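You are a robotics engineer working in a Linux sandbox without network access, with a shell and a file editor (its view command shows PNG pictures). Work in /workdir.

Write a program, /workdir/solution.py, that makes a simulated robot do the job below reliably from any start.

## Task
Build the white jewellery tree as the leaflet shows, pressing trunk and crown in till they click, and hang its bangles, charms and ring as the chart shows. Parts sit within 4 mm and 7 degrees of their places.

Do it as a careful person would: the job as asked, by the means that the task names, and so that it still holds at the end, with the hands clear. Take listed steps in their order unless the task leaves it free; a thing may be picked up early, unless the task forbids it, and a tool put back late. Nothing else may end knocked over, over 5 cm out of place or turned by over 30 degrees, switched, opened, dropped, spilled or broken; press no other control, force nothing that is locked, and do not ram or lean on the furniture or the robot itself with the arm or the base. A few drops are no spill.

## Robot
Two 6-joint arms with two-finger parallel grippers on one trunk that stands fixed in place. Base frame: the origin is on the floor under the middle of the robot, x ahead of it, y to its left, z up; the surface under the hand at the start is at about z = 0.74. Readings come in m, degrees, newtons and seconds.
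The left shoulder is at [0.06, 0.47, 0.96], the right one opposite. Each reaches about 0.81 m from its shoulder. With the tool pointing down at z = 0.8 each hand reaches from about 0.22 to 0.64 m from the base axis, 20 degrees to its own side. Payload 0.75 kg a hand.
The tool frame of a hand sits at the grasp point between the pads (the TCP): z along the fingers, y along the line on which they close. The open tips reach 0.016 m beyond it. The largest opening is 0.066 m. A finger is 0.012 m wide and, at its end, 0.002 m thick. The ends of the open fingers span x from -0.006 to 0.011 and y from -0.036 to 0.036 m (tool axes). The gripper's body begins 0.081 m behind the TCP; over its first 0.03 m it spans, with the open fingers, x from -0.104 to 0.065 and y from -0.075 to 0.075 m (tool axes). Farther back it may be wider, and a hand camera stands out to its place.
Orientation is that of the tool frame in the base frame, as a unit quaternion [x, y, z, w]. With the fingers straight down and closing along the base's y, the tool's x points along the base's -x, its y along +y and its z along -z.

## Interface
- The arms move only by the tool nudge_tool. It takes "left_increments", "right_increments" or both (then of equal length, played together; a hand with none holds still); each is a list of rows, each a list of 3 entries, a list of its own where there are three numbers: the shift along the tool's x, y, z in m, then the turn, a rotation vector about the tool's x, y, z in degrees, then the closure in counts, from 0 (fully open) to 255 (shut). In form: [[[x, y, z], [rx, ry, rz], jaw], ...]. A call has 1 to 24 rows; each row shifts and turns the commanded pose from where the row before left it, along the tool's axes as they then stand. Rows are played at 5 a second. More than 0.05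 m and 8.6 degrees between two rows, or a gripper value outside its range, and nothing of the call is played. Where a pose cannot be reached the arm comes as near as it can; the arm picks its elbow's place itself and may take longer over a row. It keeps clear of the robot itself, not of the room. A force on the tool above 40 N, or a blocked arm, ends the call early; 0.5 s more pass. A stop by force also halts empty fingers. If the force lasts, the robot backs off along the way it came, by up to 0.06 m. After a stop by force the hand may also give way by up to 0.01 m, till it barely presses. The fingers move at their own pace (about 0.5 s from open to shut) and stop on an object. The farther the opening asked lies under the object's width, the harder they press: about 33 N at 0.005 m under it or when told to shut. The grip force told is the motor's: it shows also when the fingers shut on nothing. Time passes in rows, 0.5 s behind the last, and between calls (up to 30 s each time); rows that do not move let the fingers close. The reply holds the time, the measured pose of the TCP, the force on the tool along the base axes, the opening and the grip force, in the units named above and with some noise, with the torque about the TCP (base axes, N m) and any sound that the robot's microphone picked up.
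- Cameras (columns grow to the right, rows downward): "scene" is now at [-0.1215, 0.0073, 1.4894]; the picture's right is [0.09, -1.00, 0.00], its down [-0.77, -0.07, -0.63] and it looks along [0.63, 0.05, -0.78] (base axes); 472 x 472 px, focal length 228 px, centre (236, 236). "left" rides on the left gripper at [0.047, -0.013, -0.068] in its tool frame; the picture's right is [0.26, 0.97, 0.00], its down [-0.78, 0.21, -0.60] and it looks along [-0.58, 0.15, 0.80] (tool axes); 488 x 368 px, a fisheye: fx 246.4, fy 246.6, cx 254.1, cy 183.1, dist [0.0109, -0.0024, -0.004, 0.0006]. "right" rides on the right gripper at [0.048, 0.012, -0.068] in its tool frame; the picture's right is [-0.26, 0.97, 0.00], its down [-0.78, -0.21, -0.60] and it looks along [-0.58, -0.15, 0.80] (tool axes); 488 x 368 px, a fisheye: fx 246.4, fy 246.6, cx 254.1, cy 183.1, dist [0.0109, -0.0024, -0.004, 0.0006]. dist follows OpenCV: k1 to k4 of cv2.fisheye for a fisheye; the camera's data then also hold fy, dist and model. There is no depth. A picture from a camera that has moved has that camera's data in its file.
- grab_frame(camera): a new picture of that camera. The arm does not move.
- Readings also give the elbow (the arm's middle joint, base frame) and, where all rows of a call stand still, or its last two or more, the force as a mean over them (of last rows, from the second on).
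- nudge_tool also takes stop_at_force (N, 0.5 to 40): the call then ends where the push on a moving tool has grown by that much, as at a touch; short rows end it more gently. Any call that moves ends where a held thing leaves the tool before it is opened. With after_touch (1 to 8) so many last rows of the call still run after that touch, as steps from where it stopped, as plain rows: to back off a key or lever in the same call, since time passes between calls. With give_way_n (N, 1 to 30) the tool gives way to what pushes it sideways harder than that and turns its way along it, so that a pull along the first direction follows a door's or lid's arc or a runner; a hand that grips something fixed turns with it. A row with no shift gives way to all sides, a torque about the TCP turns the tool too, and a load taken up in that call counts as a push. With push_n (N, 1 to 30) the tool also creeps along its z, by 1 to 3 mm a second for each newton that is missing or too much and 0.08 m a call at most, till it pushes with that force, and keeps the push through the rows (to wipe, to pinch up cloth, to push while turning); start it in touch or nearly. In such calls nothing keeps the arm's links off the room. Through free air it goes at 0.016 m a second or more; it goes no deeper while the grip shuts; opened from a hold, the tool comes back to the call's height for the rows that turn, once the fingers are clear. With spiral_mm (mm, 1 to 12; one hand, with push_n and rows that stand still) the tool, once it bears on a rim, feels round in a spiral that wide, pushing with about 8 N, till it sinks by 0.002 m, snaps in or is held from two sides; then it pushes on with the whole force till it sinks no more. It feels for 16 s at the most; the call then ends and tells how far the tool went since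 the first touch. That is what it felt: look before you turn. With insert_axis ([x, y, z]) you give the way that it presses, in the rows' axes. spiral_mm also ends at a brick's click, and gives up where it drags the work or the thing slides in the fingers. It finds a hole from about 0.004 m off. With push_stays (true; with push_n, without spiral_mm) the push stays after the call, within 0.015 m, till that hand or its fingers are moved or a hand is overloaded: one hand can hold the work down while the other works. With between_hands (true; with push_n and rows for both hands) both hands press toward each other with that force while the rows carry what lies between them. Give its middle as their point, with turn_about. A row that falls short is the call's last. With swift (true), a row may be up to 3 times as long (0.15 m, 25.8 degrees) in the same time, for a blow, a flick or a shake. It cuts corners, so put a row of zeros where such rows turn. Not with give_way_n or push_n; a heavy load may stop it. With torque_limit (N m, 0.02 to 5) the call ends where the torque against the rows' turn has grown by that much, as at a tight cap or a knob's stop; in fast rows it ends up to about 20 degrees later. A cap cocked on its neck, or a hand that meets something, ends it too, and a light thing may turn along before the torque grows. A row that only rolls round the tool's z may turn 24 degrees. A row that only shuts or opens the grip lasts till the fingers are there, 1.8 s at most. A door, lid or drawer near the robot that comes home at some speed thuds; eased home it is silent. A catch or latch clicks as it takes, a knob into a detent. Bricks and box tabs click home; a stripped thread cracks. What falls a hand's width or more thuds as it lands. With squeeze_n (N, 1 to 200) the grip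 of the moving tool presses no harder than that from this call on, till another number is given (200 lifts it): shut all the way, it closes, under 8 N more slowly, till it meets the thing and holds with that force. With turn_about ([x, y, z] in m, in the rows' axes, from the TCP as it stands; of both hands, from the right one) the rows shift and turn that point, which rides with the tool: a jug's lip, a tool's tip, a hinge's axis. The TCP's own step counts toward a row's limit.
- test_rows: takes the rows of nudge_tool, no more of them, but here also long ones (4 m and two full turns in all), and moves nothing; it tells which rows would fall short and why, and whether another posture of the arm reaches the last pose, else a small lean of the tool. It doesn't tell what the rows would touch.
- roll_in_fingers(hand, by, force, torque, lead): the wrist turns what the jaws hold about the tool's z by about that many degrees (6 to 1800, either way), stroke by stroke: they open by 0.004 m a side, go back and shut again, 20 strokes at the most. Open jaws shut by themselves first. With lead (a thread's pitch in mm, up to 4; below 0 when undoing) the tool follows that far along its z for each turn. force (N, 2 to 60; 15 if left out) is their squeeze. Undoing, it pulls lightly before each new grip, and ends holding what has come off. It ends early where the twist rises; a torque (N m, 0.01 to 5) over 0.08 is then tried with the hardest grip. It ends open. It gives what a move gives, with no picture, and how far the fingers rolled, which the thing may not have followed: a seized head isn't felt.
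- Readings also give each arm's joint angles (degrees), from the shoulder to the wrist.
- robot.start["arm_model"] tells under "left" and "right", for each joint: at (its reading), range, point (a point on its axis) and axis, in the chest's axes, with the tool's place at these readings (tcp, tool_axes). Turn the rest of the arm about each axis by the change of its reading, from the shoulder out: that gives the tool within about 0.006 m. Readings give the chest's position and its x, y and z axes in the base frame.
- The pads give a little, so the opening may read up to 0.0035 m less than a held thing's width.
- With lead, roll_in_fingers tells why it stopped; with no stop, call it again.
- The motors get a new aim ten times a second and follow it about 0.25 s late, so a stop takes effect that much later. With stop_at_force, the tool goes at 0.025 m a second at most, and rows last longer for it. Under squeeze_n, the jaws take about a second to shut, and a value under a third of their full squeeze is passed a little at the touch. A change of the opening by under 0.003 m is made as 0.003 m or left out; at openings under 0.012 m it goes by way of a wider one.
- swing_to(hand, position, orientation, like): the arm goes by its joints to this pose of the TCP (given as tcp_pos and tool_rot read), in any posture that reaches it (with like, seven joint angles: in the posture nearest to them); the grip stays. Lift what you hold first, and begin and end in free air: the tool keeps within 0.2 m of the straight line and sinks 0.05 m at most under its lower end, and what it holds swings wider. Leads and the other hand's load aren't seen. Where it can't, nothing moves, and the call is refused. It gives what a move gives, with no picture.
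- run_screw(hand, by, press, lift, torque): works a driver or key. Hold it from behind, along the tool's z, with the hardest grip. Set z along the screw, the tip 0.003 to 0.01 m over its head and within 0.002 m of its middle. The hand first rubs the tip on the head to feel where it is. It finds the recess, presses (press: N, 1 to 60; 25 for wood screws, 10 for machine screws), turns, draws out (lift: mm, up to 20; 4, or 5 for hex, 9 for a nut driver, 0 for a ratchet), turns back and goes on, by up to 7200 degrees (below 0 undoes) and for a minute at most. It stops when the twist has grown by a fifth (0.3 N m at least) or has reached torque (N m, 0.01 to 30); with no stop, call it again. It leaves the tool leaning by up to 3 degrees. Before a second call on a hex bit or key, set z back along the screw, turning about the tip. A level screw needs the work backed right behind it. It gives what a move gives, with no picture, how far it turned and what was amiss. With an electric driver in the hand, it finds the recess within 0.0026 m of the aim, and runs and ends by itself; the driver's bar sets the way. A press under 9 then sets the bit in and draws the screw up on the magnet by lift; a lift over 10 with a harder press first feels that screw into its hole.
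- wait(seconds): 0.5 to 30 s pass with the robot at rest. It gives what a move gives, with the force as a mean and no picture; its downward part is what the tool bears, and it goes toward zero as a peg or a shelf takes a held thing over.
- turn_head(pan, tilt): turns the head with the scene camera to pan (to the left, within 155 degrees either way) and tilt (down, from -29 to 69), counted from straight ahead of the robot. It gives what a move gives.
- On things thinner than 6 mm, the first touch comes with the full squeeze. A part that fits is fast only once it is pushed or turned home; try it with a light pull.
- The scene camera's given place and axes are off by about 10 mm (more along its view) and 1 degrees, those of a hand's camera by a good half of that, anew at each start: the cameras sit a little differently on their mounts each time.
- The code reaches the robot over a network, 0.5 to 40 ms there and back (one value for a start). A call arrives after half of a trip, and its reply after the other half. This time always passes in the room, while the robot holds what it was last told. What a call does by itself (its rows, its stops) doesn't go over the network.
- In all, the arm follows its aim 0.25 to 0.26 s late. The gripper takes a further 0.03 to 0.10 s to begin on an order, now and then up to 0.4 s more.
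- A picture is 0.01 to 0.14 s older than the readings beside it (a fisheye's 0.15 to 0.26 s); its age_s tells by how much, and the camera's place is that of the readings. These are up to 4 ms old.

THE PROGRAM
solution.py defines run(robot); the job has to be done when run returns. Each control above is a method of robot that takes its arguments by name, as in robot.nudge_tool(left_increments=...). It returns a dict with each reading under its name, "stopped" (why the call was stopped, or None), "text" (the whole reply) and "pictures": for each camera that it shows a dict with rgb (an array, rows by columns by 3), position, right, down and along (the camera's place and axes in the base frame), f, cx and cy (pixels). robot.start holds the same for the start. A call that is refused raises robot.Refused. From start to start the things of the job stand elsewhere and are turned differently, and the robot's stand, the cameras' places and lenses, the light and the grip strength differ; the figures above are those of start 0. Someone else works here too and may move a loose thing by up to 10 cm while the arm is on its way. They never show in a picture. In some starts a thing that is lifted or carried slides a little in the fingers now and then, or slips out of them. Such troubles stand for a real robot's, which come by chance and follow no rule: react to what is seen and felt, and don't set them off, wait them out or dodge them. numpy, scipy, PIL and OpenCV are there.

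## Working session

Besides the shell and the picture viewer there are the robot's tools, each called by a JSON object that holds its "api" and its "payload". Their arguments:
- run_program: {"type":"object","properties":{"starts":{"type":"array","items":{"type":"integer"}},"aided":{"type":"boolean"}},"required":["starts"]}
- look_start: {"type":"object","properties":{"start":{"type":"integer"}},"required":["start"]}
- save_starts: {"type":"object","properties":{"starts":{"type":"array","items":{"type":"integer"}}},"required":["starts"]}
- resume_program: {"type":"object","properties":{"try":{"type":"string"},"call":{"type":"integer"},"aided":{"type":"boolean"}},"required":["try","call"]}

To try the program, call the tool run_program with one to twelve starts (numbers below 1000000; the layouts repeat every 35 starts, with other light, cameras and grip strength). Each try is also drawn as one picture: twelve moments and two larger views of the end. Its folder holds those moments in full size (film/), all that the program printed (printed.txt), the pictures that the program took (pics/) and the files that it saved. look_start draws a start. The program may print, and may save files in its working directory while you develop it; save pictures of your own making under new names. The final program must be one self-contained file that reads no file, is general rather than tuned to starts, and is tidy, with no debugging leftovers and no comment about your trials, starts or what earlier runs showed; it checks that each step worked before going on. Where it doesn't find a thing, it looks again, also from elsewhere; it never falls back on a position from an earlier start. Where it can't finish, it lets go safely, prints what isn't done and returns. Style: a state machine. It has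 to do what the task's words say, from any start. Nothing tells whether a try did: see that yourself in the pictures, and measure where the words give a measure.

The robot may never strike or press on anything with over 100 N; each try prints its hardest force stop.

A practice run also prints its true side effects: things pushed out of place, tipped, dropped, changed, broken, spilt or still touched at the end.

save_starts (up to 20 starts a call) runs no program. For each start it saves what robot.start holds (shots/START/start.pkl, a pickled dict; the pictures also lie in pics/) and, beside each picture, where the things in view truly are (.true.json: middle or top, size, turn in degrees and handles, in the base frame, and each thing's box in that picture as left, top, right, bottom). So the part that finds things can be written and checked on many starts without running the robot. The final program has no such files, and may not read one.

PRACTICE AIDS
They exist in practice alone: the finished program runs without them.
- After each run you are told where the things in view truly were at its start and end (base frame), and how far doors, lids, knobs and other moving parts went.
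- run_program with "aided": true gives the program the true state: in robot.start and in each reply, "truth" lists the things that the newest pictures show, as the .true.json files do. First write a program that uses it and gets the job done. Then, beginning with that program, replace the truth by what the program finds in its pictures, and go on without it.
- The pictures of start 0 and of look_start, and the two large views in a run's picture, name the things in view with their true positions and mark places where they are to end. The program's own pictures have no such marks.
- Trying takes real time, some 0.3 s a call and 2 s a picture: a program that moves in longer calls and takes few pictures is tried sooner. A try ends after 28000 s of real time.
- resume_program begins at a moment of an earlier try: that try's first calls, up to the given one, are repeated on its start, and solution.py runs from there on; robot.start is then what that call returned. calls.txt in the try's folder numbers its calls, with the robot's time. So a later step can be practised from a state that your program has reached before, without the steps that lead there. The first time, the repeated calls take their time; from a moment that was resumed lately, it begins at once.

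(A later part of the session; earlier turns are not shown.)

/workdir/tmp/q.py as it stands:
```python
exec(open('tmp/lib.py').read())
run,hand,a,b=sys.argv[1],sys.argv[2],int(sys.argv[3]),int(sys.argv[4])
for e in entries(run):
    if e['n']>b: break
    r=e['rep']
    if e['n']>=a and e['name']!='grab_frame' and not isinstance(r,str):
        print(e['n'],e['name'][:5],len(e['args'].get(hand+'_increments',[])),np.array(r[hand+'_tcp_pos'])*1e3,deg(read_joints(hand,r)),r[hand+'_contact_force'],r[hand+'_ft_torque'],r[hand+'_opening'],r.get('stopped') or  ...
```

```bash
cd /workdir && cat src/find.py && cat exp/dev.py && cat mk.py && cat tmp/lib.py tmp/p1.py tmp/l.sh tmp/ed.py
```

```text
# ----------------------------------------------------------- finding things

WORKTOP = np.array([[-0.21, -0.53, 0], [0.28, 0.36, 0.1]])


def find_tray(scene, view):
    """Place the tray by a picture of the scene camera; says whether it was seen."""
    tray, marks, results = scene.tray, [scene.tray, scene.foot], []
    tray.local = middle = pose([0.45, 0, TABLE])
    outlines = [Outline(view, mark, marks) for mark in marks]
    steps = grid(np.arange(-0.2, 0.25, 0.006), np.arange(-0.25, 0.25, 0.006), [0], [0], [0], rad([-2, 0, 2]))
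    scores = search(outlines, tray, steps, 2)
    for _ in range(5):
        step = steps[scores.argmax()]
        scores[norm(steps[:, :2] - step[:2], axis=1) < 0.012] = 0
        tray.local = middle @ untwist(step)
        outlines, _ = fit([(view, mark) for mark in marks], [tray.doubt(15, 1.5)], marks, (4, 3, 2))
        results.append((agreement(outlines)[0], tray.local))
    share, seen = max(results, key=lambda result: result[0])
    heading = deg(math.atan2(seen[1, 0], seen[0, 0]))
    tray.local = yawed(np.r_[seen[:2, 3], TABLE], heading if abs(heading) > 4 else 0)
    view.node.local = tray.local @ inv(seen) @ view.node.T
    return share > 0.3


def find_mount(scene, arm):
    """Find where a hand's camera sits from how it sees the fingers; says whether it did."""
    camera, pairs = Node(MOUNT[arm.hand]).doubt(8, 0.7), []
    for opening in (0.03, 0.047, FULL_OPENING):
        arm.set_jaws(opening, rest=4)
        view = View(scene.robot.grab_frame(camera=arm.hand)["pictures"][arm.hand], camera)
        view.set_balance(200 / np.percentile(view.raw.mean(2), 80))
        pairs += [(view, Node(pose(EY * (side * arm.opening / 2 + 0.0002)), finger_shape(side))) for side in (1, -1)]
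    shifts = np.arange(-0.021, 0.0211, 0.0015)
    steps, results = grid(shifts, shifts, shifts, [0], [0], [0]), []
    scores = search([Outline(view, finger, []) for view, finger in pairs[2:]], camera, steps, 6)
    for _ in range(6):
        step, camera.local = steps[scores.argmax()], MOUNT[arm.hand]
        scores[norm(steps - step, axis=1) < 0.004] = 0
        results.append((agreement(fit(pairs, [camera], [], (16, 8, 4, 2.5, 2.5), step)[0])[0], camera.local))
    share, arm.mount = max(results, key=lambda result: result[0])
    camera.local, arm.field = arm.mount, view
    for corners in arm.gripper.pieces(FULL_OPENING)[:5]:
        view.cover(corners)
    dev.share = share, sorted(r[0] for r in results)
    return share > 0.5


def find_signs(scene, view):
    """Place the leaflet and the chart, white cards on the wooden table, by a picture of the scene camera."""
    places = grid(scene.tray.T[0, 3] + np.arange(0.15, 0.5, 0.008), np.arange(-0.6, 0.7, 0.01), [TABLE + 0.004])
    scene.signs = []
    for width, height in SIGNS:
        border = np.array([(0, y, 1, 0) for y in np.linspace(-0.45, 0.45, 12)]
                          + [(up, side / 2, 0, -side) for up in np.linspace(0.1, 0.7, 6) for side in (1, -1)])
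        inside, outside = [(border[:, :2] * [height, width] + inset * border[:, 2:]) @ [SIGN_UP, EY] / 1e3 for inset in (8, -10)]
        best = []
        for turn in range(-40, 41, 4):
            scores = np.prod([view.tint(material)[view.cells(view.project(places[:, None] + apply(yawed(0, turn), points)))]
                              for material, points in ((WHITE, inside), (WOOD, outside))], 0).mean(1)
            for other in scene.signs:
                scores[np.abs(places[:, 1] - other.T[1, 3]) < 0.28] = 0
            best.append((scores.max(), yawed(places[scores.argmax()], turn)))
        scene.signs.append(Node(max(best, key=lambda each: each[0])[1], sign_shape(width, height)))
        dev.note("sign", max(b[0] for b in best), twist(scene.signs[-1].T) * U)


def scan(scene, box, distance):
    """Look into a box till each place in it has been seen from several sides; gives the views."""
    (x, y, z), arms = np.transpose(box), [arm for arm in scene.arms if not arm.held]
    points = grid(*[np.linspace(low, high, 2 + int((high - low) / 0.04)) for low, high in (x, y)], np.arange(*z, 0.12) + 0.035)
    points = points[scene.solids().from_boxes(points) > 0]
    near, need, views = norm(points[:, None] - points, axis=2) < 0.13, np.full(len(points), 3.0), []
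    for arm in arms:
        own = (SIDE[arm.hand] * (points[:, 1] - scene.foot.T[1, 3]) <= 0) | (len(arms) == 1)
        while (near @ (own * need)).max() > 6:
            wanted = near[(near @ (own * need ** 2)).argmax()] & (need > 0)
            view = scene.look_anew(arm, points[wanted], distance, views, height=0.11)
            views += [view] if view else []
            need = np.maximum(need - np.maximum(view.sees(points, 1.6 * distance) if view else 0, 0.5 * wanted), 0)
    for view in views:
        view.set_balance(view.arm.balance)
    return views


def patch(view, body):
    """The pixels that a flat, convex body takes up."""
    local = apply(inv(view.node.T) @ body.T, body.shape.samples[:, :3])
    rim, mask = np.int32(np.rint(view.pixels(local[local[:, 2] > 0]))), np.zeros_like(view.clear)
    return (cv2.fillPoly(mask, [cv2.convexHull(rim)], 1) if len(rim) else mask) > 0


def trust(scene, view, on_foot):
    """How far each pixel can speak of a missing part: not where it shows something known."""
    known = np.uint8(np.any([patch(view, sign) for sign in scene.signs], 0))
    known[view.cells(view.project(apply(scene.foot.T, scene.foot.shape.samples[:, :3])))] = 1
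    known = cv2.dilate(known, np.ones((7, 7), np.uint8))
    beads = scene.solids().beads
    sizes = beads[:, 3] * view.focal[0] / norm(beads[:, :3] - view.eye, axis=1)
    for (u, v), size in zip(np.rint(view.project(beads[:, :3])), sizes):
        cv2.circle(known, (int(u), int(v)), int(size + 2.5), 1, -1)
    return np.where(on_foot, 0.3, 1) * (known == 0)


def standing_out(scene, view, on_foot, material):
    """How much each pixel looks like a material and unlike the ground behind it."""
    ground = cv2.medianBlur(view.raw, 61)
    if on_foot.any():
        white = np.where(on_foot[..., None], view.raw, np.uint8(np.median(view.raw[on_foot], 0)))
        ground[on_foot] = cv2.medianBlur(white, 31)[on_foot]
    contrast = np.abs(np.log((view.rgb + 20) / (ground * np.float32(view.balance) + 20))).max(2)
    odd = ramp(contrast * (1 + on_foot), 0.06, 0.16) * view.tint(material)
    if material == WHITE:
        uv = view.project(apply(scene.tray.T, grid(range(-145, 150, 15), range(-355, 360, 15), [MAT_TOP]) / 1e3))
        values = view.rgb.mean(2)
        odd *= ramp(values / np.percentile(np.r_[values[view.cells(uv[view.shows(uv, 1.0)])], 40], 35), 1.15, 1.45)
    return cv2.dilate(np.float32(odd), np.ones((3, 3), np.uint8))


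class Volume:
    """How well many views agree that each place in and around a box holds some material."""

    CELL = 0.003

    def __init__(self, scene, views, box, material):
        self.low = np.maximum(box[0] - 0.045, [-9, -9, TABLE - 0.006])
        axes = [np.arange(low, high + 0.045, self.CELL, np.float32) for low, high in zip(self.low, box[1])]
        self.points = grid(*axes[::-1])[:, ::-1]
        votes, voters = np.zeros((2, len(self.points)), np.float32)
        for view in views:
            on_foot = patch(view, scene.foot)
            odd, say = standing_out(scene, view, on_foot, material), trust(scene, view, on_foot)
            say = np.maximum(say, odd * (say > 0))
            local = apply(np.float32(inv(view.node.T)), self.points)
            distance = np.sqrt(dot(local, local))
            near = np.flatnonzero((distance < 0.55) & (local[:, 2] > 0.5 * distance))
            cells = view.cells(view.pixels(local[near]))
            weight = (view.depth[cells] > distance[near]) * say[cells] * ramp(distance[near], 0.6, 0.3)
            votes[near] += weight * odd[cells]
            voters[near] += weight
        self.values = ramp(votes / (voters + 0.7), 0.25, 0.8).reshape([len(axis) for axis in axes[::-1]])

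    def leave_out(self, space):
        full = np.flatnonzero(self.values)
        margin = np.clip(space.from_boxes(self.points[full]), 0, 0.005)
        self.values.flat[full[space.from_solids(self.points[full]) < margin]] = 0

    def proposals(self, shape, count):
        """Poses in which a shape fills the volume best."""
        beads = shape.beads[(shape.beads[:, 2] > 0) | (shape.material != WHITE)]
        girth = beads[:, 3] - 0.05 * norm(beads[:, :3] - beads[:, :3].mean(0), axis=1)
        anchor = beads[girth.argmax()]
        inner = beads[:, :3] - anchor[:3]
        halo = (inner[:, None] + (beads[:, None, 3:] + 0.007) * unit(random.normal(size=(len(beads), 20, 3)))).reshape(-1, 3)
        halo = halo[(norm(halo[:, None] - inner, axis=2) - beads[:, 3]).min(1) > 0.006]
        thick = ndimage.gaussian_filter(self.values, max(1, 0.6 * anchor[3] / self.CELL))
        ridge = np.flatnonzero(thick > np.maximum(0.9 * ndimage.maximum_filter(thick, 5), 0.3 * thick.max()))
        if not len(ridge):
            return []
        ridge = ridge[spread_out(self.points[ridge], 500, 0.004)]
        blurred = ndimage.gaussian_filter(ndimage.maximum_filter(self.values, 3) + self.values, 1.2)
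        turns = Rotation.random(8000, random)
        offsets = np.intp(np.rint(turns.as_matrix() @ inner[spread_out(inner, 24)].T / self.CELL))
        offsets = np.einsum("nip,i->pn", offsets, np.array(blurred.strides[::-1]) // blurred.itemsize)
        scores = np.array([blurred.take(cell + offsets, mode="clip").sum(0) for cell in ridge])
        best = np.argpartition(-scores, 3, axis=1)[:, :3]
        places, turns = np.repeat(self.points[ridge], 3, 0), turns[best.ravel()].as_matrix()
        inner, halo = inner[spread_out(inner, 50)], halo[spread_out(halo, 50)]
        probes, weights = np.vstack([inner, halo]), np.r_[np.full(len(inner), 1 / len(inner)), np.full(len(halo), -0.7 / len(halo))]
        sharp = ndimage.gaussian_filter(self.values, 0.6)
        for values, size, kept in ((blurred, 1, 200), (blurred, 0.6, 60), (sharp, 0.5, 20), (sharp, 0.25, count)):
            scores = np.full(len(places), -np.inf)
            for k in range(min(60, 12000 // len(places))):
                step = random.normal(size=(2, len(places), 3)) * size * (k > 0)
                moved, turned = places + 0.002 * step[0], turns @ Rotation.from_rotvec(0.1 * step[1]).as_matrix()
                cells = (np.moveaxis(turned @ probes.T + (moved - self.low)[..., None], 1, 0) / self.CELL)[::-1]
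                tried = ndimage.map_coordinates(values, cells, order=1) @ weights
                better = tried > scores
                places[better], turns[better], scores[better] = moved[better], turned[better], tried[better]
            chosen, bodies = [], np.swapaxes(turns @ inner.T, 1, 2) + places[:, None]
            while len(chosen) < kept and scores.max() > 0.15:
                chosen.append(scores.argmax())
                apart = cKDTree(bodies[chosen[-1]]).query(bodies[:, :12])[0].mean(1)
                scores = scores * np.where(apart < 0.004, 0, np.where(apart < 0.03, 0.8 if kept == count else 0.97, 1))
            if not chosen:
                return []
            places, turns = places[chosen], turns[chosen]
        return [pose(place, turn) @ pose(-anchor[:3]) for place, turn in zip(places, turns)]


def refit(scene, views, body):
    """Fit a body to the views that show it best; gives the share of its outline that they bear out, or 0."""
    points = apply(body.T, body.shape.samples[:, :3])
    worth = [view.sees(points, 0.7).mean() / norm(points.mean(0) - view.eye) for view in views]
    pairs = [(views[k], body) for k in np.argsort(worth)[-5:]]
    return locate(pairs, [body], [other for other in scene.bodies() if other not in scene.signs + [body]]
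                  + [body] * (body in scene.parts), 0.33, 8)


def hunt(scene, views, box):
    """Seek all missing parts in some views of a box."""
    volumes = {}
    for (material, _), alike in itertools.groupby([part for part in scene.parts if not part.found],
                                                  lambda part: (part.shape.material, type(part))):
        if material not in volumes:
            volumes = {material: Volume(scene, views, box, material)}
        volume, finds = volumes[material], []
        volume.leave_out(scene.solids())
        dev.volumes = getattr(dev, "volumes", [])[-5:] + [volume.values.max(0)]
        for part in alike:
            for T in volume.proposals(part.shape, 5):
                part.parent, part.local = None, T
                part.doubt(0, 0).loosen(2, 4)
                finds.append((refit(scene, views, part), part, part.local, part.cov))
                dev.note("proposal", part.name, (part.middle - scene.tray.T[:3, 3]) * 1e3, part.T[:3, 2], "%.2f" % finds[-1][0])
        for share, part, T, cov in sorted(finds, key=lambda find: -find[0]):
            if share and not part.found:
                part.local, part.cov = T, cov
                part.found = np.mean(scene.solids().from_solids(part.beads[:, :3]) < -0.0025) < 0.2
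                dev.note("FOUND", part.name, part.found, "%.2f" % share, (part.middle - scene.tray.T[:3, 3]) * 1e3, part.T[:3, 2])


def examine(scene, part):
    """Look at a part closely from three sides, and note whether it is there."""
    views, points = [], part.beads[spread_out(part.beads[:, :3], 12), :3]
    arms = sorted([arm for arm in scene.arms if not arm.held], key=lambda arm: norm(SHOULDER[arm.hand] - part.middle))
    for arm in np.repeat(arms, 3):
        view = len(views) < 3 and scene.look_anew(arm, points, 0.15, views)
        views += [view] if view else []
    part.doubt(0, 0).loosen(2.5, 4)
    part.found = bool(views) and refit(scene, views, part) > 0.38
    return part.found


# ================= development harness (never part of the final program)
import os, pickle, sys, time, traceback, types, glob
class Pick(pickle.Pickler):
    def persistent_id(s, o):
        if isinstance(o, (type, types.FunctionType)) and globals().get(o.__name__) is o: return ('g', o.__name__)
        if isinstance(o, (Tap, Replay)): return ('robot',)
        if isinstance(o, np.ndarray) and id(o) in dev.files: return ('pic', dev.files[id(o)][0])
    def reducer_override(s, o):
        if isinstance(o, View):
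            d = {k: v for k, v in o.__dict__.items() if k not in ('rgb', '_oriented', 'depth', 'clear') and not k.startswith('_')}
            d['depth'] = cv2.imencode('.png', np.uint16(np.clip(o.depth, 0, 9) * 1000))[1]
            d['clear'] = cv2.imencode('.png', o.clear)[1]
            return (new_view, (), d, None, None, set_view)
        return NotImplemented
def new_view(): return View.__new__(View)
def set_view(v, d):
    v.__dict__.update(d); v.depth = np.float32(cv2.imdecode(d['depth'], -1)) / 1000; v.clear = cv2.imdecode(d['clear'], -1)
    v.set_balance(v.balance)
class Unpick(pickle.Unpickler):
    def persistent_load(s, p):
        if p[0] == 'g': return globals()[p[1]]
        if p[0] == 'robot': return dev.robot
        f = p[1] if os.path.exists(p[1]) else sorted(glob.glob('/workdir/runs/*/' + os.path.basename(p[1])))[0]
        a = np.load(f); dev.keep(a, p[1]); return a
class Tap:
    def __init__(s, robot): s.r = robot; s.start = robot.start; s.Refused = robot.Refused
    def __getattr__(s, name):
        if name.startswith('__'): raise AttributeError(name)
        def call(**a):
            dev.n += 1
            try: rep = getattr(s.r, name)(**a)
            except s.Refused as e:
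                dev.record(name, a, str(e)); dev.note('REFUSED', name, str(e)[:200]); raise
            dev.record(name, a, rep)
            return rep
        return call
class Replay:
    class Refused(Exception): pass
    class End(BaseException): pass
    def __init__(s, run, n=0):
        s.f = open(run + '/log.pkl', 'rb'); s.n = n; s.start = Unpick(s.f).load()['rep']
    def __getattr__(s, name):
        if name.startswith('__'): raise AttributeError(name)
        def call(**a):
            while True:
                try: e = Unpick(s.f).load()
                except EOFError: raise s.End('end of log')
                if e['n'] > s.n and (e['name'] == name or name == 'grab_frame' or e['name'] == 'grab_frame'): break
            if e['name'] != name or a.get('camera') != e['args'].get('camera'): raise s.End('diverged at %d: %s for %s' % (e['n'], e['name'], name))
            s.n = dev.n = e['n']
            if isinstance(e['rep'], str): raise s.Refused(e['rep'])
            dev.heed(e['rep']); return e['rep']
        return call
class Dev:
    def __init__(s): s.n = 0; s.files = {}; s.out = sys.stdout; s.log = None; s.robot = None; s.clock = 0; s.truth = {}; s.dir = '/workdir/tmp/dev/'; s.t0 = time.time(); s.stop = None; s.shown = []
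    def keep(s, a, f):
        import weakref
        k = id(a); s.files[k] = (f, weakref.ref(a, lambda _: s.files.pop(k, None)))
    def heed(s, rep):
        s.clock = rep.get('clock', s.clock)
        if rep.get('truth'): s.things = rep['truth']
        for t in rep.get('truth') or []: s.truth[t['name']] = t
        extra = {k: v for k, v in rep.items() if v and not k.startswith(('left', 'right', 'chest', 'head', 'text', 'pic', 'truth', 'clock', 'taken'))}
        if extra: s.note('REPLY', str(extra)[:300])
    def record(s, name, a, rep):
        if not isinstance(rep, str):
            for c, p in rep.get('pictures', {}).items():
                f = '%s_%04d_%s.npy' % (s.tag, s.n, c); p['rgb'] = np.array(p['rgb'], np.uint8); np.save(f, p['rgb']); s.keep(p['rgb'], f)
            s.heed(rep); rep = {k: ({c: dict(p) for c, p in v.items()} if k == 'pictures' else v) for k, v in rep.items()}
        Pick(s.log).dump(dict(n=s.n, name=name, args=a, rep=rep)); s.log.flush()
    def note(s, *a): print('%4d %6.1f' % (s.n, s.clock), *a, file=s.out, flush=True)
    def show(s, views, outs, label=''):
        f = s.dir + 'v%04d_%s.jpg' % (s.n, label.replace(' ', '_')[:30]); s.shown.append(f)
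        cv2.imwrite(f, np.hstack([draw(v, outs, 2, '%d %s' % (s.n, label))[:736] if v.dist is not None else draw(v, outs, 2, label)[104:840] for v in views]))
    def checkpoint(s, job):
        s.note('=====', job.state.name, job.part.name if job.part else '', 'wall %.0f cpu %.0f' % (time.time() - s.t0, time.process_time()))
        if s.log:
            with open('c%04d.pkl' % s.n, 'wb') as f: Pick(f).dump((job, random.bit_generator.state, s.truth))
        if s.stop and eval(s.stop, globals(), dict(job=job, n=s.n, state=job.state.name, part=job.part.name if job.part else '')): raise Replay.End('stop')
    def cheat(s, scene):
        y = [t for t in s.truth.values() if t['name'].startswith('yellow')][0]['centre']; d = scene.tray.T[:3, 3] - [y[0] - .028, y[1] + .215, .74]
        for part in scene.parts:
            t = s.truth.get({'spur': 'ring spur', 'green ring': 'green resin ring'}.get(part.name))
            if t: part.local = yawed(t['centre'] + d - (0.0185 * EZ if part.peg else 0), t['yaw']); part.found = True; part.doubt(2, 3)
    def load(s, path):
        job, state, s.truth = Unpick(open(path, 'rb')).load(); random.bit_generator.state = state
        s.n = int(path[-8:-4])
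        for p, new in zip(job.scene.parts, kit(job.scene.foot)):
            for k, v in new.__dict__.items():
                if k in ('shape', 'slot', 'seat', 'way', 'spine', 'dip', 'length') or not hasattr(p, k): setattr(p, k, v)
        if s.robot is not None:
            fresh = Job(s.robot)
            for old, new in zip([job, job.scene] + job.scene.arms, [fresh, fresh.scene] + fresh.scene.arms):
                for k, v in new.__dict__.items():
                    if k == 'gripper' or not hasattr(old, k): setattr(old, k, v)
        for o in job.scene.parts + [job.scene.tray, job.scene.foot] + [v.node for v in getattr(job.scene, 'views', [])]: o.__dict__.setdefault('expected', None)
        for arm in job.scene.arms:
            if 'balance' in arm.__dict__: arm.whites = [arm.__dict__.pop('balance')] * 200
            vs = [v for v in getattr(job.scene, 'views', []) if getattr(v, 'arm', None) is arm]
            if getattr(arm, 'field', None) is None and vs:
                import copy; f = arm.field = copy.copy(vs[0]); f.node = Node(arm.mount); f.depth = 9 * np.float32(f.clear)
                for c in arm.gripper.pieces(FULL_OPENING)[:5]: f.cover(c)
        return job
    def replay(s, run, n):
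        run = glob.glob('/workdir/runs/%s*' % run)[0]; os.makedirs(s.dir, exist_ok=True); s.robot = Replay(run, n)
        return s.load('%s/c%04d.pkl' % (run, n))
dev = Dev()
def run(robot):
    dev.out = open('out.txt', 'w'); dev.log = open('log.pkl', 'wb'); dev.dir = ''; dev.tag = 'p%08x' % np.random.default_rng().integers(1 << 32)
    dev.robot = Tap(robot); dev.stop = STOP
    try:
        job = dev.load(RESUME) if RESUME else None
        dev.record('start', {}, robot.start)
        job = job or Job(dev.robot)
        globals().get('experiment', Job.run)(job)
    except Replay.End: pass
    except Exception: dev.note(traceback.format_exc()); print(traceback.format_exc()[-160:])
    dev.note('end wall %.0f cpu %.0f' % (time.time() - dev.t0, time.process_time()))
#!/usr/bin/env python3
"""mk.py final | mk.py [resume=RUN:CALL] [stop=EXPR] [exp=NAME]"""
import sys,re,glob
a=dict(x.split('=',1) for x in sys.argv[1:] if '=' in x)
src=''.join(open(f'/workdir/src/{f}.py').read() for f in open('/workdir/src/ORDER').read().split())
if 'final' in sys.argv:
    src=''.join(l for l in src.splitlines(True) if not re.match(r'\s*dev\.',l))
    assert not re.search(r'\bdev\b',src)
else:
    res=None
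    if 'resume' in a:
        r,n=a['resume'].split(':');res='%s/c%04d.pkl'%(glob.glob('/workdir/runs/%s*'%r)[0],int(n));open(res)
    src+='\n'+open('/workdir/exp/draw.py').read()+open('/workdir/exp/dev.py').read()+'RESUME=%r\nSTOP=%r\n'%(res,a.get('stop'))
    if 'exp' in a: src+=open('/workdir/exp/%s.py'%a['exp']).read()
compile(src,'solution.py','exec');open('/workdir/solution.py','w').write(src);print(len(src.splitlines()),'lines')
import pickle,sys,time,json,os,glob
SRC=open('/workdir/src/ORDER').read().split()
for f in SRC: exec(compile(open(f'/workdir/src/{f}.py').read(),f'/workdir/src/{f}.py','exec'))
exec(open('/workdir/exp/draw.py').read())
def loadpics(run):
    L=pickle.load(open(run+'/log.pkl','rb'));out=[];last=None
    for e in L:
        if 'left_tcp_pos' in e['rep']: last=e
        if e['name']=='grab_frame':
            c,p=list(e['rep']['pictures'].items())[0]; out.append(dict(cam=c,pic=p,rep=last['rep']))
    return out
exec(compile(open('/workdir/exp/dev.py').read(),'/workdir/exp/dev.py','exec'))
def entries(run):
    f=open(glob.glob('/workdir/runs/%s*'%run)[0]+'/log.pkl','rb')
    while True:
        try: yield Unpick(f).load()
        except EOFError: return
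exec(open('tmp/lib.py').read())
for n in (1501,1573):
  job=dev.replay('020_start28',n);sc=job.scene;p=job.part;print(p.name,twist(inv(sc.tray.T)@p.T)*U)
  for a in sc.arms: a.errors[:]=0;a.errors[0]=-.033
  for tree in (1,0):
    for b in sc.parts[:10]: b.found=tree
    P=Planner(sc,p)
    for a in sc.arms:
        c=P.picking(a)[0];o=P.onward(a,0);reach=np.isfinite(posture_cost(*a.solve(p.T@P.grasps['T']))).any(1)
        print(tree,a.hand,len(c),'reach',reach.sum(),'pick',np.isfinite(c).sum(),c.min(),'place',np.isfinite(o).sum(),o.min(),(c+o).min())
    print(P.first_grasp() is not None and dev.cost)
#!/bin/bash
# l.sh RUN [from to] : compact log
f=$(ls -d /workdir/runs/$1*|head -1)/out.txt
if [ -z "$2" ]; then grep -vE "locate .* True|locate camera .* w [0-9]{1,2} |proposal|settle|stay|travel|arm_model|stops so far|CHOOSE|===== VERIFY|===== INSPECT|===== BRING" $f | cut -c1-170
else awk -v a=$2 -v b=$3 '($1+0>=a && $1+0<=b)' $f | grep -vE "arm_model|stay|travel|BEGIN|REPLY \{'stops" | cut -c1-170; fi
def sub(f,*pairs):
    p='/workdir/src/%s.py'%f;s=open(p).read()
    for a,b in zip(pairs[::2],pairs[1::2]):
        if isinstance(a,tuple):
            i=s.index(a[0]);j=s.index(a[1],i+1) if a[1] else len(s);s=s[:i]+b+s[j:]
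        else:
            assert s.count(a)==1,(f,a,s.count(a));s=s.replace(a,b)
    open(p,'w').write(s)
```

View /workdir/start0/pics/000_scene.png

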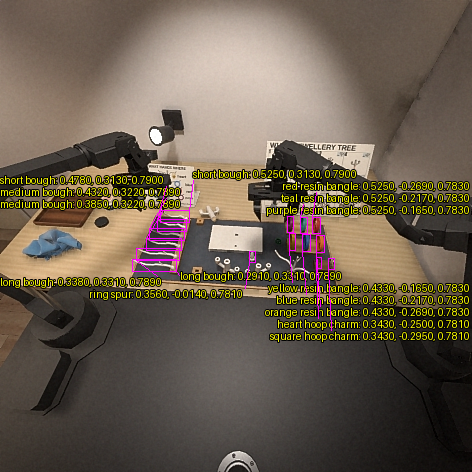

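```bash
cd /workdir; tmp/l.sh 020_start24 247 275; python3 tmp/q.py 020_start24 right 258 266
```

```text
 247  345.9 locate camera blur 0.8 share 0.75 w 47 fill 0.99 True  [-0.07  0.08  0.04 -0.06 -0.   -0.01] [0.42 0.39 0.38 0.11 0.14 0.12]
 247  345.9 locate crown blur 9.7 share 0.61 w 402 fill 0.95 True  [ 0.25 -0.13  0.8  -0.19 -0.12  0.44] [0.26 0.27 0.18 0.1  0.11 0.14]
 247  345.9 VERIFY crown True True [ 0.28 -0.17  0.8 ] [ 0.25 -0.13  0.8  -0.19 -0.12  0.44]
 247  345.9 ===== CHOOSE crown wall 369 cpu 46
 247  345.9 ===== PICK long right bough wall 369 cpu 46
 247  345.9 plan right (np.float64(26.488540392559138), 2)
 250  358.0 locate camera blur 1.1 share 0.79 w 188 fill 0.93 True  [-0.21 -0.63  0.37 -0.13  0.03 -0.01] [0.14 0.13 0.23 0.04 0.06 0.05]
 250  358.0 locate long right bough blur 2.0 share 0.65 w 79 fill 0.94 True  [ 0.13 -0.44  0.22 -0.85 -0.4  -0.22] [0.27 0.75 0.19 0.21 0.3  0.17]
 252  360.6 settle right [ 0.27  2.46  5.84  0.3  -0.24 -0.04] step [ 0.21 -0.47  0.  ] got [ 0.06  0.06 -0.08] lead [ 0.38 -2.43 -0.59  0.29  0.37  0.23] [0. 1. 0.]
 253  361.5 settle right [-0.05  1.56  5.17  0.17  0.03 -0.09] step [ 0.11 -0.48  0.  ] got [-0.01 -0.39  0.06] lead [ 0.44 -2.52 -0.65  1.13  0.31 -0.65] [1. 0. 0.]
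 254  361.5 locate camera blur 0.9 share 0.75 w 157 fill 0.92 True  [-0.48  0.   -1.06 -0.22  0.17 -0.18] [0.14 0.11 0.12 0.04 0.07 0.05]
 254  361.5 locate long right bough blur 2.5 share 0.70 w 89 fill 0.94 True  [-0.05 -0.96  0.15 -0.05 -0.09  0.17] [0.22 0.58 0.14 0.18 0.26 0.15]
 256  363.9 settle right [ 2.12  0.22  0.76 -0.1   0.08 -0.12] step [-0.02  0.   -0.27] got [ 0.05  0.1  -0.34] lead [ 0.14 -0.16 -0.83 -0.98  0.08  1.13] [0. 0. 0.]
 257  365.4 grip right 0.0139 0.0148 33.3 [-0.09 -0.42  9.25]
 259  368.3 rose [-5.91 -4.72  4.15] [-0.1, 0.8, -0.7]
 259  368.3 ===== INSPECT long right bough wall 404 cpu 49
 260  368.3 locate camera blur 1.0 share 0.56 w 131 fill 0.83 True  [ 0.3   0.43  2.08  0.06  0.13 -0.  ] [0.23 0.2  0.27 0.08 0.1  0.06]
 260  368.3 locate long right bough blur 6.6 share 0.53 w 36 fill 0.87 True  [-0.9   2.   -0.1  10.79 -1.68 -0.06] [0.26 0.72 0.19 0.82 0.63 0.9 ]
 260  368.3 place cost inf
 260  368.3 ===== HAND_OVER long right bough wall 405 cpu 50
 260  368.3 pass 23.050861681446875 [[  52.55   49.41   96.63  -20.44  -67.91  130.16]
 261  371.9 REPLY {'stopped': 'stopped in row 10 (right hand): the force on the tool passed its limit at 40 N (the readings are from after the stop); the commanded pose i
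 262  372.7 SETBACK HAND_OVER stopped in row 10 (right hand): the force on the tool passed its limit at 40 N (the readings are from after the stop); the commanded pose is
 262  372.7 ===== RECOVER long right bough wall 428 cpu 50
 263  374.0 ===== INSPECT long right bough wall 434 cpu 50
 264  374.0 locate camera blur 1.1 share 0.31 w 43 fill 0.60 False  [ 0.65  0.17 -0.04 -0.04  0.11  0.26] [0.5  0.42 0.49 0.13 0.12 0.12]
 264  374.0 locate long right bough blur 6.9 share 0.26 w 87 fill 0.77 False  [ 2.03  5.77 -0.64  0.06 -2.57  0.49] [0.2  0.52 0.23 0.56 0.46 0.74]
 264  374.0 SETBACK INSPECT the long right bough is not seen in the hand
 264  374.0 ===== RECOVER long right bough wall 435 cpu 51
 265  375.7 ===== FIND long right bough wall 441 cpu 51
 268  383.3 locate camera blur 0.7 share 0.23 w 349 fill 0.73 False  [ 1.68 -1.4  -0.48 -0.08  0.34 -0.27] [0.47 0.51 0.31 0.09 0.09 0.08]
 270  386.7 locate camera blur 0.7 share 0.24 w 331 fill 0.62 False  [ 0.75 -0.88 -0.14 -0.15  0.18  0.24] [0.46 0.38 0.27 0.06 0.09 0.08]
 272  392.3 locate camera blur 0.8 share 0.21 w 114 fill 0.60 False  [ 0.35  0.88  0.   -0.4   0.11 -0.03] [0.57 0.54 0.37 0.13 0.14 0.12]
 272  392.3 locate long right bough blur 6.2 share 0.16 w 376 fill 0.71 False  [ 8.1   5.25 12.67 -5.83  8.29  4.52] [0.25 0.14 0.2  0.11 0.41 0.21]
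 274  394.9 locate camera blur 0.8 share 0.21 w 194 fill 0.73 False  [ 0.25  0.22  0.77 -0.27  0.24  0.5 ] [0.5  0.55 0.38 0.11 0.11 0.09]
258 nudge 7 [367.6 112.1 781.3] [ 56.9   53.27  75.33 -95.41 -17.63  75.29] [12.8, 21.8, -21.3] [0.17, 0.01, 0.03] 0.0139 
259 nudge 2 [367.6 112.3 782. ] [ 56.89  53.2   75.21 -96.48 -17.7   76.22] [-0.1, 0.8, -0.7] [0.05, -0.12, -0.16] 0.0139 
261 nudge 23 [327.2  97.1 782. ] [ 56.49  51.13  87.49 -60.68 -31.19  87.42] [-4.4, -8.6, 3.1] [0.13, -0.61, 0.46] 0.0245 stopped in row 10 (right hand): the force on the tool passed its limit at 40 N (the readings are from after the stop); the commanded pose is now the measured one
262 swing 0 [327.1  96.6 781.4] [ 56.48  51.13  87.43 -61.27 -31.01  85.33] [-0.1, -0.2, 0.3] [-0.04, -0.69, 0.25] 0.0226 
263 nudge 4 [327.5  95.5 780.5] [ 56.33  51.11  87.41 -62.19 -30.92  83.4 ] [1.0, -3.7, -1.7] [-0.12, -0.51, 0.34] 0.0201 
265 nudge 4 [327.1  95.2 779.9] [ 56.32  51.1   87.46 -62.58 -30.89  81.9 ] [0.4, -1.6, 0.2] [0.09, -0.32, 0.28] 0.0186 
266 nudge 0 [327.1  94.9 780. ] [ 56.36  51.01  87.51 -62.67 -30.69  82.03] [0.7, -1.3, -0.6] [0.06, -0.32, 0.23] 0.0183 
```

```bash
cd /workdir && grep -E "SETBACK|plan |grip |rose|VERIFY [a-z ]* (True|False)|pass |place cost" runs/020_start28*/out.txt | cut -c1-150 | head -150
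```

```text
  93  215.0 plan left (np.float64(10.167088938671466), 1)
 105  229.0 grip left 0.0182 0.022 29.8 [-1.07 -1.06 14.  ]
 107  231.9 rose [ 1.13  0.24 40.43] [3.3, -5.5, 0.0]
 108  231.9 place cost inf
 108  231.9 pass 9.515324598177425 [[ 50.51  54.45  67.54 -55.89 -23.04  64.33]
 115  247.9 SETBACK HAND_OVER the long trunk is not where it was
 119  251.2 place cost inf
 119  251.2 pass 9.907108435389674 [[  45.41   29.56   87.2  -149.82  -42.81  128.3 ]
 128  263.9 grip right 0.0203 0.022 30.6 [ 0.27  1.03 78.74]
 132  268.2 place cost 1.0289711288463648
 167  303.5 VERIFY long trunk True True [0.29 0.11 0.61] [ 0.2   0.07  0.61  0.13 -0.33  0.05]
 177  328.3 plan right (np.float64(3.4996224255100317), 0)
 187  347.3 grip right 0.019 0.02054 30.3 [-2.36  0.51 65.95]
 189  350.1 rose [ 0.72  2.45 42.2 ] [0.6, 2.6, -1.7]
 190  350.1 place cost 0.7605141140815537
 290  422.1 SETBACK INSERT the medium trunk does not go in
 294  425.5 place cost 0.6867415709366043
 378  477.3 SETBACK INSERT the medium trunk does not go in
 382  480.4 place cost 0.6745347281580599
 466  516.1 SETBACK INSERT the medium trunk does not go in
 470  519.5 place cost 1.058197017550126
 559  572.9 SETBACK INSERT the medium trunk does not go in
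 562  576.0 pass 17.446263520361676 [[ 48.42  31.88  74.77  -5.85  43.91  58.82]
 573  593.4 grip left 0.0156 0.02054 30.5 [-0.8  -1.27 14.  ]
 577  597.8 place cost inf
 577  597.8 pass 9.431390356736602 [[ 42.34  28.02 137.56 -31.6  -67.38 111.85]
 583  618.0 SETBACK HAND_OVER the medium trunk is not where it was
 587  621.4 place cost inf
 587  621.4 pass 9.579182068561988 [[ 52.8   35.66 108.18  -1.52 -44.01 110.92]
 594  646.1 SETBACK HAND_OVER the medium trunk is not where it was
 598  649.4 place cost inf
 598  649.4 pass 9.865562506719897 [[ 46.79  31.71 112.96 -65.89 -49.99 -88.64]
 609  674.7 grip right 0.019 0.02054 27.0 [ 0.96  0.45 64.24]
 613  679.1 place cost 0.8818432605112017
 701  753.8 SETBACK INSERT the medium trunk does not go in
 705  757.2 place cost 0.8077400202998137
 735  782.7 VERIFY medium trunk True True [-0.65 -0.13 -0.12] [-0.49 -0.16 -0.12  0.13  0.63 -0.13]
 744  802.5 plan right (np.float64(3.1985444658593787), 0)
 754  817.7 grip right 0.0174 0.019 30.0 [-2.31 -0.96 38.  ]
 756  820.5 rose [ 8.04  0.36 46.27] [-0.8, -0.5, -1.7]
 757  820.5 place cost 0.5906865103247664
 791  851.2 VERIFY short trunk True True [-0.01  0.13  0.18] [ 0.09  0.13  0.18 -0.02  0.39  0.41]
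 800  868.3 plan right (np.float64(5.476714814885906), 0)
 808  878.0 grip right 0.0161 0.016800000000000002 29.7 [-2.29  1.   23.  ]
 810  880.8 rose [-0.74 -0.56 37.11] [12.4, 0.5, 0.1]
 811  880.8 place cost 2.67303621729617
 845  915.6 VERIFY crown True True [ 0.38 -0.15  0.31] [ 0.3  -0.09  0.31 -0.25 -0.33 -0.19]
 845  915.6 plan right (np.float64(27.953667928250425), 2)
 855  933.4 grip right 0.0195 0.0148 29.8 [-0.08 -0.43  9.25]
 855  933.4 SETBACK PICK the fingers have missed the long right bough
 864  948.7 plan right (np.float64(26.182803652715446), 2)
 869  959.7 SETBACK PICK the long right bough is not where it was
 878  974.9 plan left (np.float64(19.456570325705208), 1)
 892  999.0 grip left 0.0198 0.0148 30.7 [ 0.01 -0.25  9.43]
 892  999.0 SETBACK PICK the fingers have missed the long right bough
 902 1016.4 plan right (np.float64(29.959221815693837), 2)
 909 1031.5 grip right 0.02 0.0148 29.9 [-0.08 -0.43  9.25]
 909 1031.5 SETBACK PICK the fingers have missed the long right bough
 920 1057.0 plan right (np.float64(30.56597560433964), 2)
 931 1073.7 grip right 0.0146 0.0148 29.2 [-0.28 -0.28  9.3 ]
 933 1076.5 rose [-1.77  1.59 38.12] [-2.8, -9.3, 0.4]
 934 1076.5 place cost inf
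 934 1076.5 pass 22.992019258945785 [[  62.42   35.92   96.06   46.24  -21.17 -130.1 ]
 948 1101.8 grip left 0.0049 0.0062 30.0 [-0.01 87.25 24.9 ]
 952 1106.1 place cost inf
 952 1106.1 pass 13.864199651761655 [[ 50.82  44.44  58.19   9.43  65.73  22.51]
 968 1136.2 grip right 0.0086 0.0076 30.0 [ 1.44 18.35 24.81]
 972 1140.5 place cost 2.5100964029349075
1006 1177.2 VERIFY long right bough True True [-0.56  0.08 -0.11] [ 0.26  0.22 -0.12 -2.07 -0.85  0.48]
1006 1177.2 plan left (np.float64(6.612185664921158), 0)
1011 1188.8 SETBACK PICK the long left bough is not where it was
1023 1212.2 plan left (np.float64(8.571502942509468), 0)
1035 1230.5 grip left 0.014 0.0148 29.9 [-0.04  0.39  9.3 ]
1037 1233.3 rose [-0.14  0.44 41.05] [1.1, -0.4, -1.3]
1038 1233.3 place cost 1.3914678574733312
1097 1284.7 VERIFY long left bough True True [-0.27 -0.11 -0.26] [-0.14  0.27 -0.27 -1.01  0.61  0.16]
1097 1284.7 plan left (np.float64(19.260772656513492), 1)
1106 1301.2 grip left 0.0044 0.007 30.1 [ 0.37 32.78 30.35]
1108 1304.0 rose [ 1.59 -1.21 39.37] [2.8, -2.2, -0.3]
1109 1304.0 place cost inf
1109 1304.0 pass 14.049008588882717 [[  52.89   41.02   76.6    84.93   33.1  -102.49]
1121 1332.2 grip right 0.014 0.0148 29.6 [0.21 3.23 7.66]
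1125 1336.6 place cost 1.1822789704306835
1162 1373.2 VERIFY medium right bough True True [-0.43  0.46  0.07] [ 0.36  0.24  0.06 -1.83 -0.93 -0.77]
1162 1373.2 plan left (np.float64(6.937354524773001), 0)
1171 1388.3 grip left 0.0086 0.0076 30.2 [-1.13 18.47 25.94]
1173 1391.1 rose [-9.27  3.65  2.26] [-0.3, 0.9, -3.2]
1174 1391.1 place cost 3.446805728486506
1185 1401.8 SETBACK INSERT the medium left bough is not seen in the hand
1189 1405.8 place cost 3.7311543936217695
1220 1426.8 SETBACK INSERT the medium left bough is not seen in the hand
1224 1430.9 place cost 3.412683486337457
1230 1444.0 SETBACK INSERT the medium left bough is not seen in the hand
1234 1447.8 place cost 4.1529968681241565
1238 1452.7 SETBACK INSERT the medium left bough is not seen in the hand
1241 1456.5 pass 22.164445731116796 [[  41.35   38.01   58.98 -148.58  -76.47   -4.08]
1246 1470.7 SETBACK HAND_OVER the medium left bough is not seen in the hand
1248 1472.3 SETBACK INSPECT the medium left bough is not seen in the hand
1259 1497.8 place cost 3.952925304335615
1297 1531.2 VERIFY medium left bough True True [-0.96 -0.34  0.34] [-0.39 -0.23  0.33 -1.96  1.29  0.41]
1297 1531.2 plan left (np.float64(22.966537904530398), 1)
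1303 1543.5 grip left 0.014 0.0148 30.2 [ 0.13  0.9  12.38]
1305 1546.3 rose [-0.6  -0.85 40.28] [3.0, -1.2, 1.2]
1306 1546.3 place cost inf
1306 1546.3 pass 19.325469978607078 [[  43.77   28.93   89.38 -156.87  -68.14  -70.88]
1316 1566.8 grip right 0.006 0.0062 30.1 [ 0.65 39.6  25.83]
1320 1571.1 place cost 7.680921182127247
1370 1620.8 VERIFY short right bough True True [-0.42  1.51  0.33] [-0.27 -1.14  0.32 -1.63 -0.39 -0.78]
1370 1620.8 plan left (np.float64(7.341203330636751), 0)
1372 1626.8 SETBACK PICK the short left bough is not where it was
1383 1650.3 plan left (np.float64(10.258936822374233), 0)
1391 1661.7 grip left 0.0078 0.0076 29.9 [-0.08 18.99 28.32]
1393 1664.5 rose [-0.63  0.2  37.4 ] [12.6, -3.2, -1.4]
1394 1664.5 place cost 2.8106942288311676
1492 1736.6 VERIFY short left bough True True [ 0.01 -0.27  0.1 ] [-0.45  0.32  0.09 -2.27 -1.42  0.07]
1501 1757.3 SETBACK PICK no hand can take the spur
1508 1774.0 plan left (np.float64(5.730922311504511), 0)
1514 1782.4 grip left 0.0112 0.0125 30.1 [-0.68 -2.05 30.25]
1516 1785.2 rose [-0.43 -0.28 36.38] [-6.6, 2.0, 0.7]
1525 1800.6 place cost 0.9650975680793636
1565 1839.3 VERIFY spur True True [-0.68 -0.52  0.1 ] [ 0.7  -0.13  0.09 -2.18  0.69 -0.  ]
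1573 1855.7 SETBACK PICK no hand can take the green ring
1580 1869.2 SETBACK PICK no hand can take the green ring
1589 1885.5 SETBACK PICK no hand can take the green ring
1596 1901.0 SETBACK PICK no hand can take the green ring
1602 1912.2 SETBACK PICK no hand can take the green ring
1609 1924.7 SETBACK PICK no hand can take the green ring
1615 1939.2 SETBACK PICK no hand can take the green ring
1622 1955.4 SETBACK PICK no hand can take the green ring
```

```bash
cd /workdir && cat src/shapes.py | sed -n 95,271p; ls shots/3 shots/3/pics; cat tmp/feas.py
```

```text
    def outline(self, centre, half_x, half_y, yaw=0.0, outward=1, material=None, face=EZ):
        """A level rectangle; with outward -1 it is the mouth of a hole."""
        R = rot(EZ * rad(yaw))
        for u, v, hu, hv in ((R[:, 0], R[:, 1], half_x, half_y), (R[:, 1], R[:, 0], half_y, half_x)):
            for side in (1, -1):
                middle = np.array(centre) + side * hu * u
                self.line(middle - hv * v, middle + hv * v, outward * side * u, face, material)

    def box(self, x, y, half_x, half_y, low, high):
        self.boxes = np.vstack([self.boxes, np.r_[x, y, (low + high) / 2, half_x, half_y, (high - low) / 2] / 1e3])

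    def block(self, x, y, half_x, half_y, low, high, material=None, top=True, sides=True):
        self.box(x, y, half_x, half_y, low, high)
        if top:
            self.outline((x, y, high), half_x, half_y, material=material)
        for u, v, hu, hv in ((EX, EY, half_x, half_y), (EY, EX, half_y, half_x)) if sides else ():
            for side in (1, -1):
                middle = np.array([x, y, low]) + side * hu * u
                self.line(middle - hv * v, middle + hv * v, -EZ, side * u, material)
                for end in (1, -1):
                    corner = middle + end * hv * v
                    self.line(corner, corner + EZ * (high - low), end * v, side * u, material)


def compass(count):
    """Level directions, evenly spread."""
    turn = np.arange(count)[:, None] * 2 * np.pi / count
    return np.cos(turn) * EX + np.sin(turn) * EY


class Node:
    """A frame whose pose in its parent is known to within a covariance; it may carry a shape.

    A fit is drawn toward the expected pose, where one is given, else toward the present one.
    """

    def __init__(self, local, shape=None, parent=None):
        self.local, self.shape, self.parent = local.copy(), shape, parent
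        self.cov = self.expected = None

    @property
    def T(self):
        return self.local if self.parent is None else self.parent.T @ self.local

    @property
    def beads(self):
        return np.c_[apply(self.T, self.shape.beads[:, :3]), self.shape.beads[:, 3]]

    @property
    def middle(self):
        return apply(self.T, self.shape.beads[:, :3].mean(0))

    def doubt(self, mm, degrees):
        self.cov = np.diag(np.r_[np.ones(3) * mm / 1e3, rad(np.ones(3) * degrees)] ** 2 + 1e-12)
        return self

    def loosen(self, mm, degrees, about=None):
        """Add to the doubt a shift along, and a turn about, the axes of some pose."""
        about = pose(self.shape.beads[:, :3].mean(0)) if about is None else inv(self.T) @ about
        R = about[:3, :3]
        spread = np.block([[R, cross(about[:3, 3], R.T).T], [0 * R, R]]) * np.r_[np.ones(3) * mm / 1e3, rad(np.ones(3) * degrees)]
        self.cov = self.cov + spread @ spread.T

    def attach(self, parent):
        self.local = self.T if parent is None else inv(parent.T) @ self.T
        self.parent = parent

    def lineage(self):
        return [self] + (self.parent.lineage() if self.parent else [])


def hidden(eye, points, bodies, shrink=0.0004):
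    """Which of the points lie behind a solid of the bodies, seen from the eye."""
    out = np.zeros(len(points), bool)
    for body in bodies:
        back = inv(body.T)
        o = apply(back, eye)
        d = (points - eye) @ back[:3, :3].T
        rods, boxes = body.shape.rods, body.shape.boxes
        dd = dot(d, d)[:, None]
        if len(rods):
            centre, axis = (rods[:, 0:3] + rods[:, 3:6]) / 2 - o, rods[:, 3:6] - rods[:, 0:3]
            half = norm(axis, axis=1) / 2
            i, k = np.nonzero(dot(centre, centre) - (d @ centre.T) ** 2 / dd < half ** 2 + rods[:, 6:8].max(1) ** 2)
            if len(i):
                axis, c, ray, h = axis[k] / (2 * half[k, None]), centre[k], d[i], half[k] - shrink
                h0, dh = -dot(c, axis), dot(ray, axis) + 1e-12
                t1, t2 = (-h - h0) / dh, (h - h0) / dh
                low, high = np.maximum(np.minimum(t1, t2), 0), np.minimum(np.maximum(t1, t2), 1)
                p0, dp = -c - h0[:, None] * axis, ray - dh[:, None] * axis
                t = np.clip(-dot(p0, dp) / (dot(dp, dp) + 1e-12), low, high)
                radius = rods[k, 6] + (rods[k, 7] - rods[k, 6]) * (0.5 + (h0 + t * dh) / (2 * half[k]))
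                widest = np.maximum(norm(p0 + low[:, None] * dp, axis=1), norm(p0 + high[:, None] * dp, axis=1))
                out[i[(low < high) & (norm(p0 + t[:, None] * dp, axis=1) < radius - shrink)
                      & (widest > rods[k, 8] + shrink)]] = True
        if len(boxes):
            centre, half = boxes[:, :3] - o, boxes[:, 3:] - shrink
            i, k = np.nonzero(dot(centre, centre) - (d @ centre.T) ** 2 / dd < dot(half, half))
            t1, t2 = (centre[k] - half[k]) / (d[i] + 1e-12), (centre[k] + half[k]) / (d[i] + 1e-12)
            low, high = np.minimum(t1, t2).max(1), np.maximum(t1, t2).min(1)
            out[i[np.maximum(low, 0) < np.minimum(high, 1)]] = True
    return out


# ------------------------------------------------------------- the gripper

def prism(profile):
    """Corners (m) of a solid given as (x, z, lowest y, highest y) in mm."""
    return np.array([(x, y, z) for x, z, low, high in profile for y in (low, high)]) / 1e3


FINGER = prism([(-2.6, 15.5, 0, 2), (8.8, 15.5, 0, 2), (-21.5, -38, 5.4, 26), (19.5, -38, 5.4, 26)])
KNUCKLE = prism([(x, z, 5.4, 27) for x, z in
                 ((-22, -38), (18, -38), (24, -41.5), (27.5, -48), (27.5, -56), (22, -82), (-28, -82), (-28, -52))])
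RAIL = prism([(x, z, -y, y) for x in (-28, 20) for z, y in ((-81, 75), (-103, 75), (-128, 52))])
HOUSING = prism([(x, z, -40, 40) for x in (-32, 28) for z in (-100, -165)])
BRACKET = prism([(x, z, -23, 23) for x, z in ((-30, -112), (-101, -93), (-112, -117), (-73, -137), (-30, -137))])
LENS_BOX = prism([(x, z, 2, 27) for x, z in ((24, -100), (66, -90), (66, -74), (52, -62), (40, -66))])
MOUNT = {"left": pose([0.0474, -0.0126, -0.0673], rot(rad([-31.156, -23.98, 72.45]))),
         "right": pose([0.0474, 0.0125, -0.0677], rot(rad([-25.70, -33.38, 100.82])))}
FINGER_TIP, PAD_MIDDLE, FULL_OPENING = 0.0155, 0.003, 0.066
PINCH = np.array([PAD_MIDDLE, 0, 0.01])


def finger_shape(side):
    """The outline of the light background around a finger, as its hand's camera sees it."""
    shape, flip = Shape(LIGHT, 2), np.array([1, side, 1])
    shape.line(flip * (6.9, -0.1, 15), flip * (-1.4, -0.1, 15), -EZ, -side * EY)
    shape.line(flip * (-1.4, -0.1, 15), flip * (-25.6, 6.7, -51), unit(flip * (1, 1, 0)))
    back = flip * np.array([(8.5, 1.9, 15), (11.7, 8.8, -1), (14.6, 15.7, -16), (17.1, 21.6, -29)])
    knuckle = [flip * (15.3 + 11.8 * np.sin(a), 26.5, -50.5 + 11.8 * np.cos(a)) for a in rad(np.arange(30, 110, 15))]
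    for points, out in ((back, -unit(flip)), (knuckle, -side * EY)):
        for a, b in itertools.pairwise(points):
            shape.line(a, b, out)
    return shape


def skin(corners, spacing):
    """Points spread over the hull of some corners."""
    weights = np.array([(a, b, 24 - a - b) for a in range(25) for b in range(25 - a)]) / 24
    points = np.vstack([weights @ corners[face] for face in ConvexHull(corners).simplices])
    kept, distance = list(corners), cKDTree(corners).query(points)[0]
    while distance.max() > spacing:
        kept.append(points[distance.argmax()])
        distance = np.minimum(distance, norm(points - kept[-1], axis=1))
    return np.array(kept)


class Gripper:
    """The gripper's bulk in the tool frame: convex pieces, and points on them."""

    def __init__(self, hand):
        flip = np.array([1, -1, 1])
        pieces = [(FINGER, 1, 0), (FINGER * flip, -1, 0), (KNUCKLE, 1, 1), (KNUCKLE * flip, -1, 1),
                  (RAIL, 0, 3), (HOUSING, 0, 4), (BRACKET, 0, 4), (LENS_BOX * [1, SIDE[hand], 1], 0, 3)]
        self.corners = [(corners, slide) for corners, slide, _ in pieces]
        planes, points = [], []
        for corners, slide, margin in pieces:
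            faces = np.unique(ConvexHull(corners).equations.round(6), axis=0)
            planes.append(np.c_[faces[:, :3], faces[:, 3] - margin / 1e3, -faces[:, 1] * slide / 2])
            spread = skin(corners, 0.007 if margin == 0 else 0.014)
            points.append(np.c_[spread, np.tile([margin / 1e3, slide / 2], (len(spread), 1))])
        self.starts = np.cumsum([0] + [len(p) for p in planes[:-1]])
        self.planes, self.points = np.vstack(planes).astype(np.float32), np.vstack(points)

    def beads(self, opening):
        return self.points[:, :4] + np.outer(self.points[:, 4] * opening, [0, 1, 0, 0])

    def pieces(self, opening):
        return [corners + EY * slide * opening / 2 for corners, slide in self.corners]

    def distance(self, points, opening):
        """A lower bound on the distance of points in the tool frame from the gripper."""
        terms = np.empty((5, len(points)), np.float32)
        terms[:3], terms[3], terms[4] = points.T, 1, opening
        return np.min([(planes @ terms).max(0) for planes in np.split(self.planes, self.starts[1:])], 0)
shots/3:
pics
start.pkl

shots/3/pics:
000_left.json
000_left.png
000_left.true.json
000_right.json
000_right.png
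000_right.true.json
000_scene.json
000_scene.png
000_scene.true.json
exec(open('tmp/lib.py').read())
dev.out=open('/dev/null','w')
def lev(g): return '%2.0f'%(1e3*norm(apply(g['T'],PINCH)[:2]))
for xy in eval(sys.argv[1]):
    job=dev.replay('018_start16',47);sc=job.scene
    d=np.r_[xy,TABLE]-sc.tray.T[:3,3];sc.tray.local=shifted(sc.tray.local,d)
    for p in sc.parts: p.local=shifted(p.local,d)
    out=[]
    for p in sc.parts:
        if any(w in p.name for w in sys.argv[2:]):
            t=time.time();P=Planner(sc,p);c=P.first_grasp();s='%s: '%''.join(w[:2] for w in p.name.split())
            if c is None: s+='NONE'
            else:
                arm,g,q=c;s+='%.0f %s%s'%(dev.cost[0],arm.hand[0],lev(g))+'>'*dev.cost[1]
                if dev.cost[1]: s+=lev(P.passing(arm,g)[1])
            out.append(s+' (%.0fs)'%(time.time()-t))
        p.parent=p.support;p.local=p.seat;p.placed=True
    print(xy,' | '.join(out),flush=True)
```

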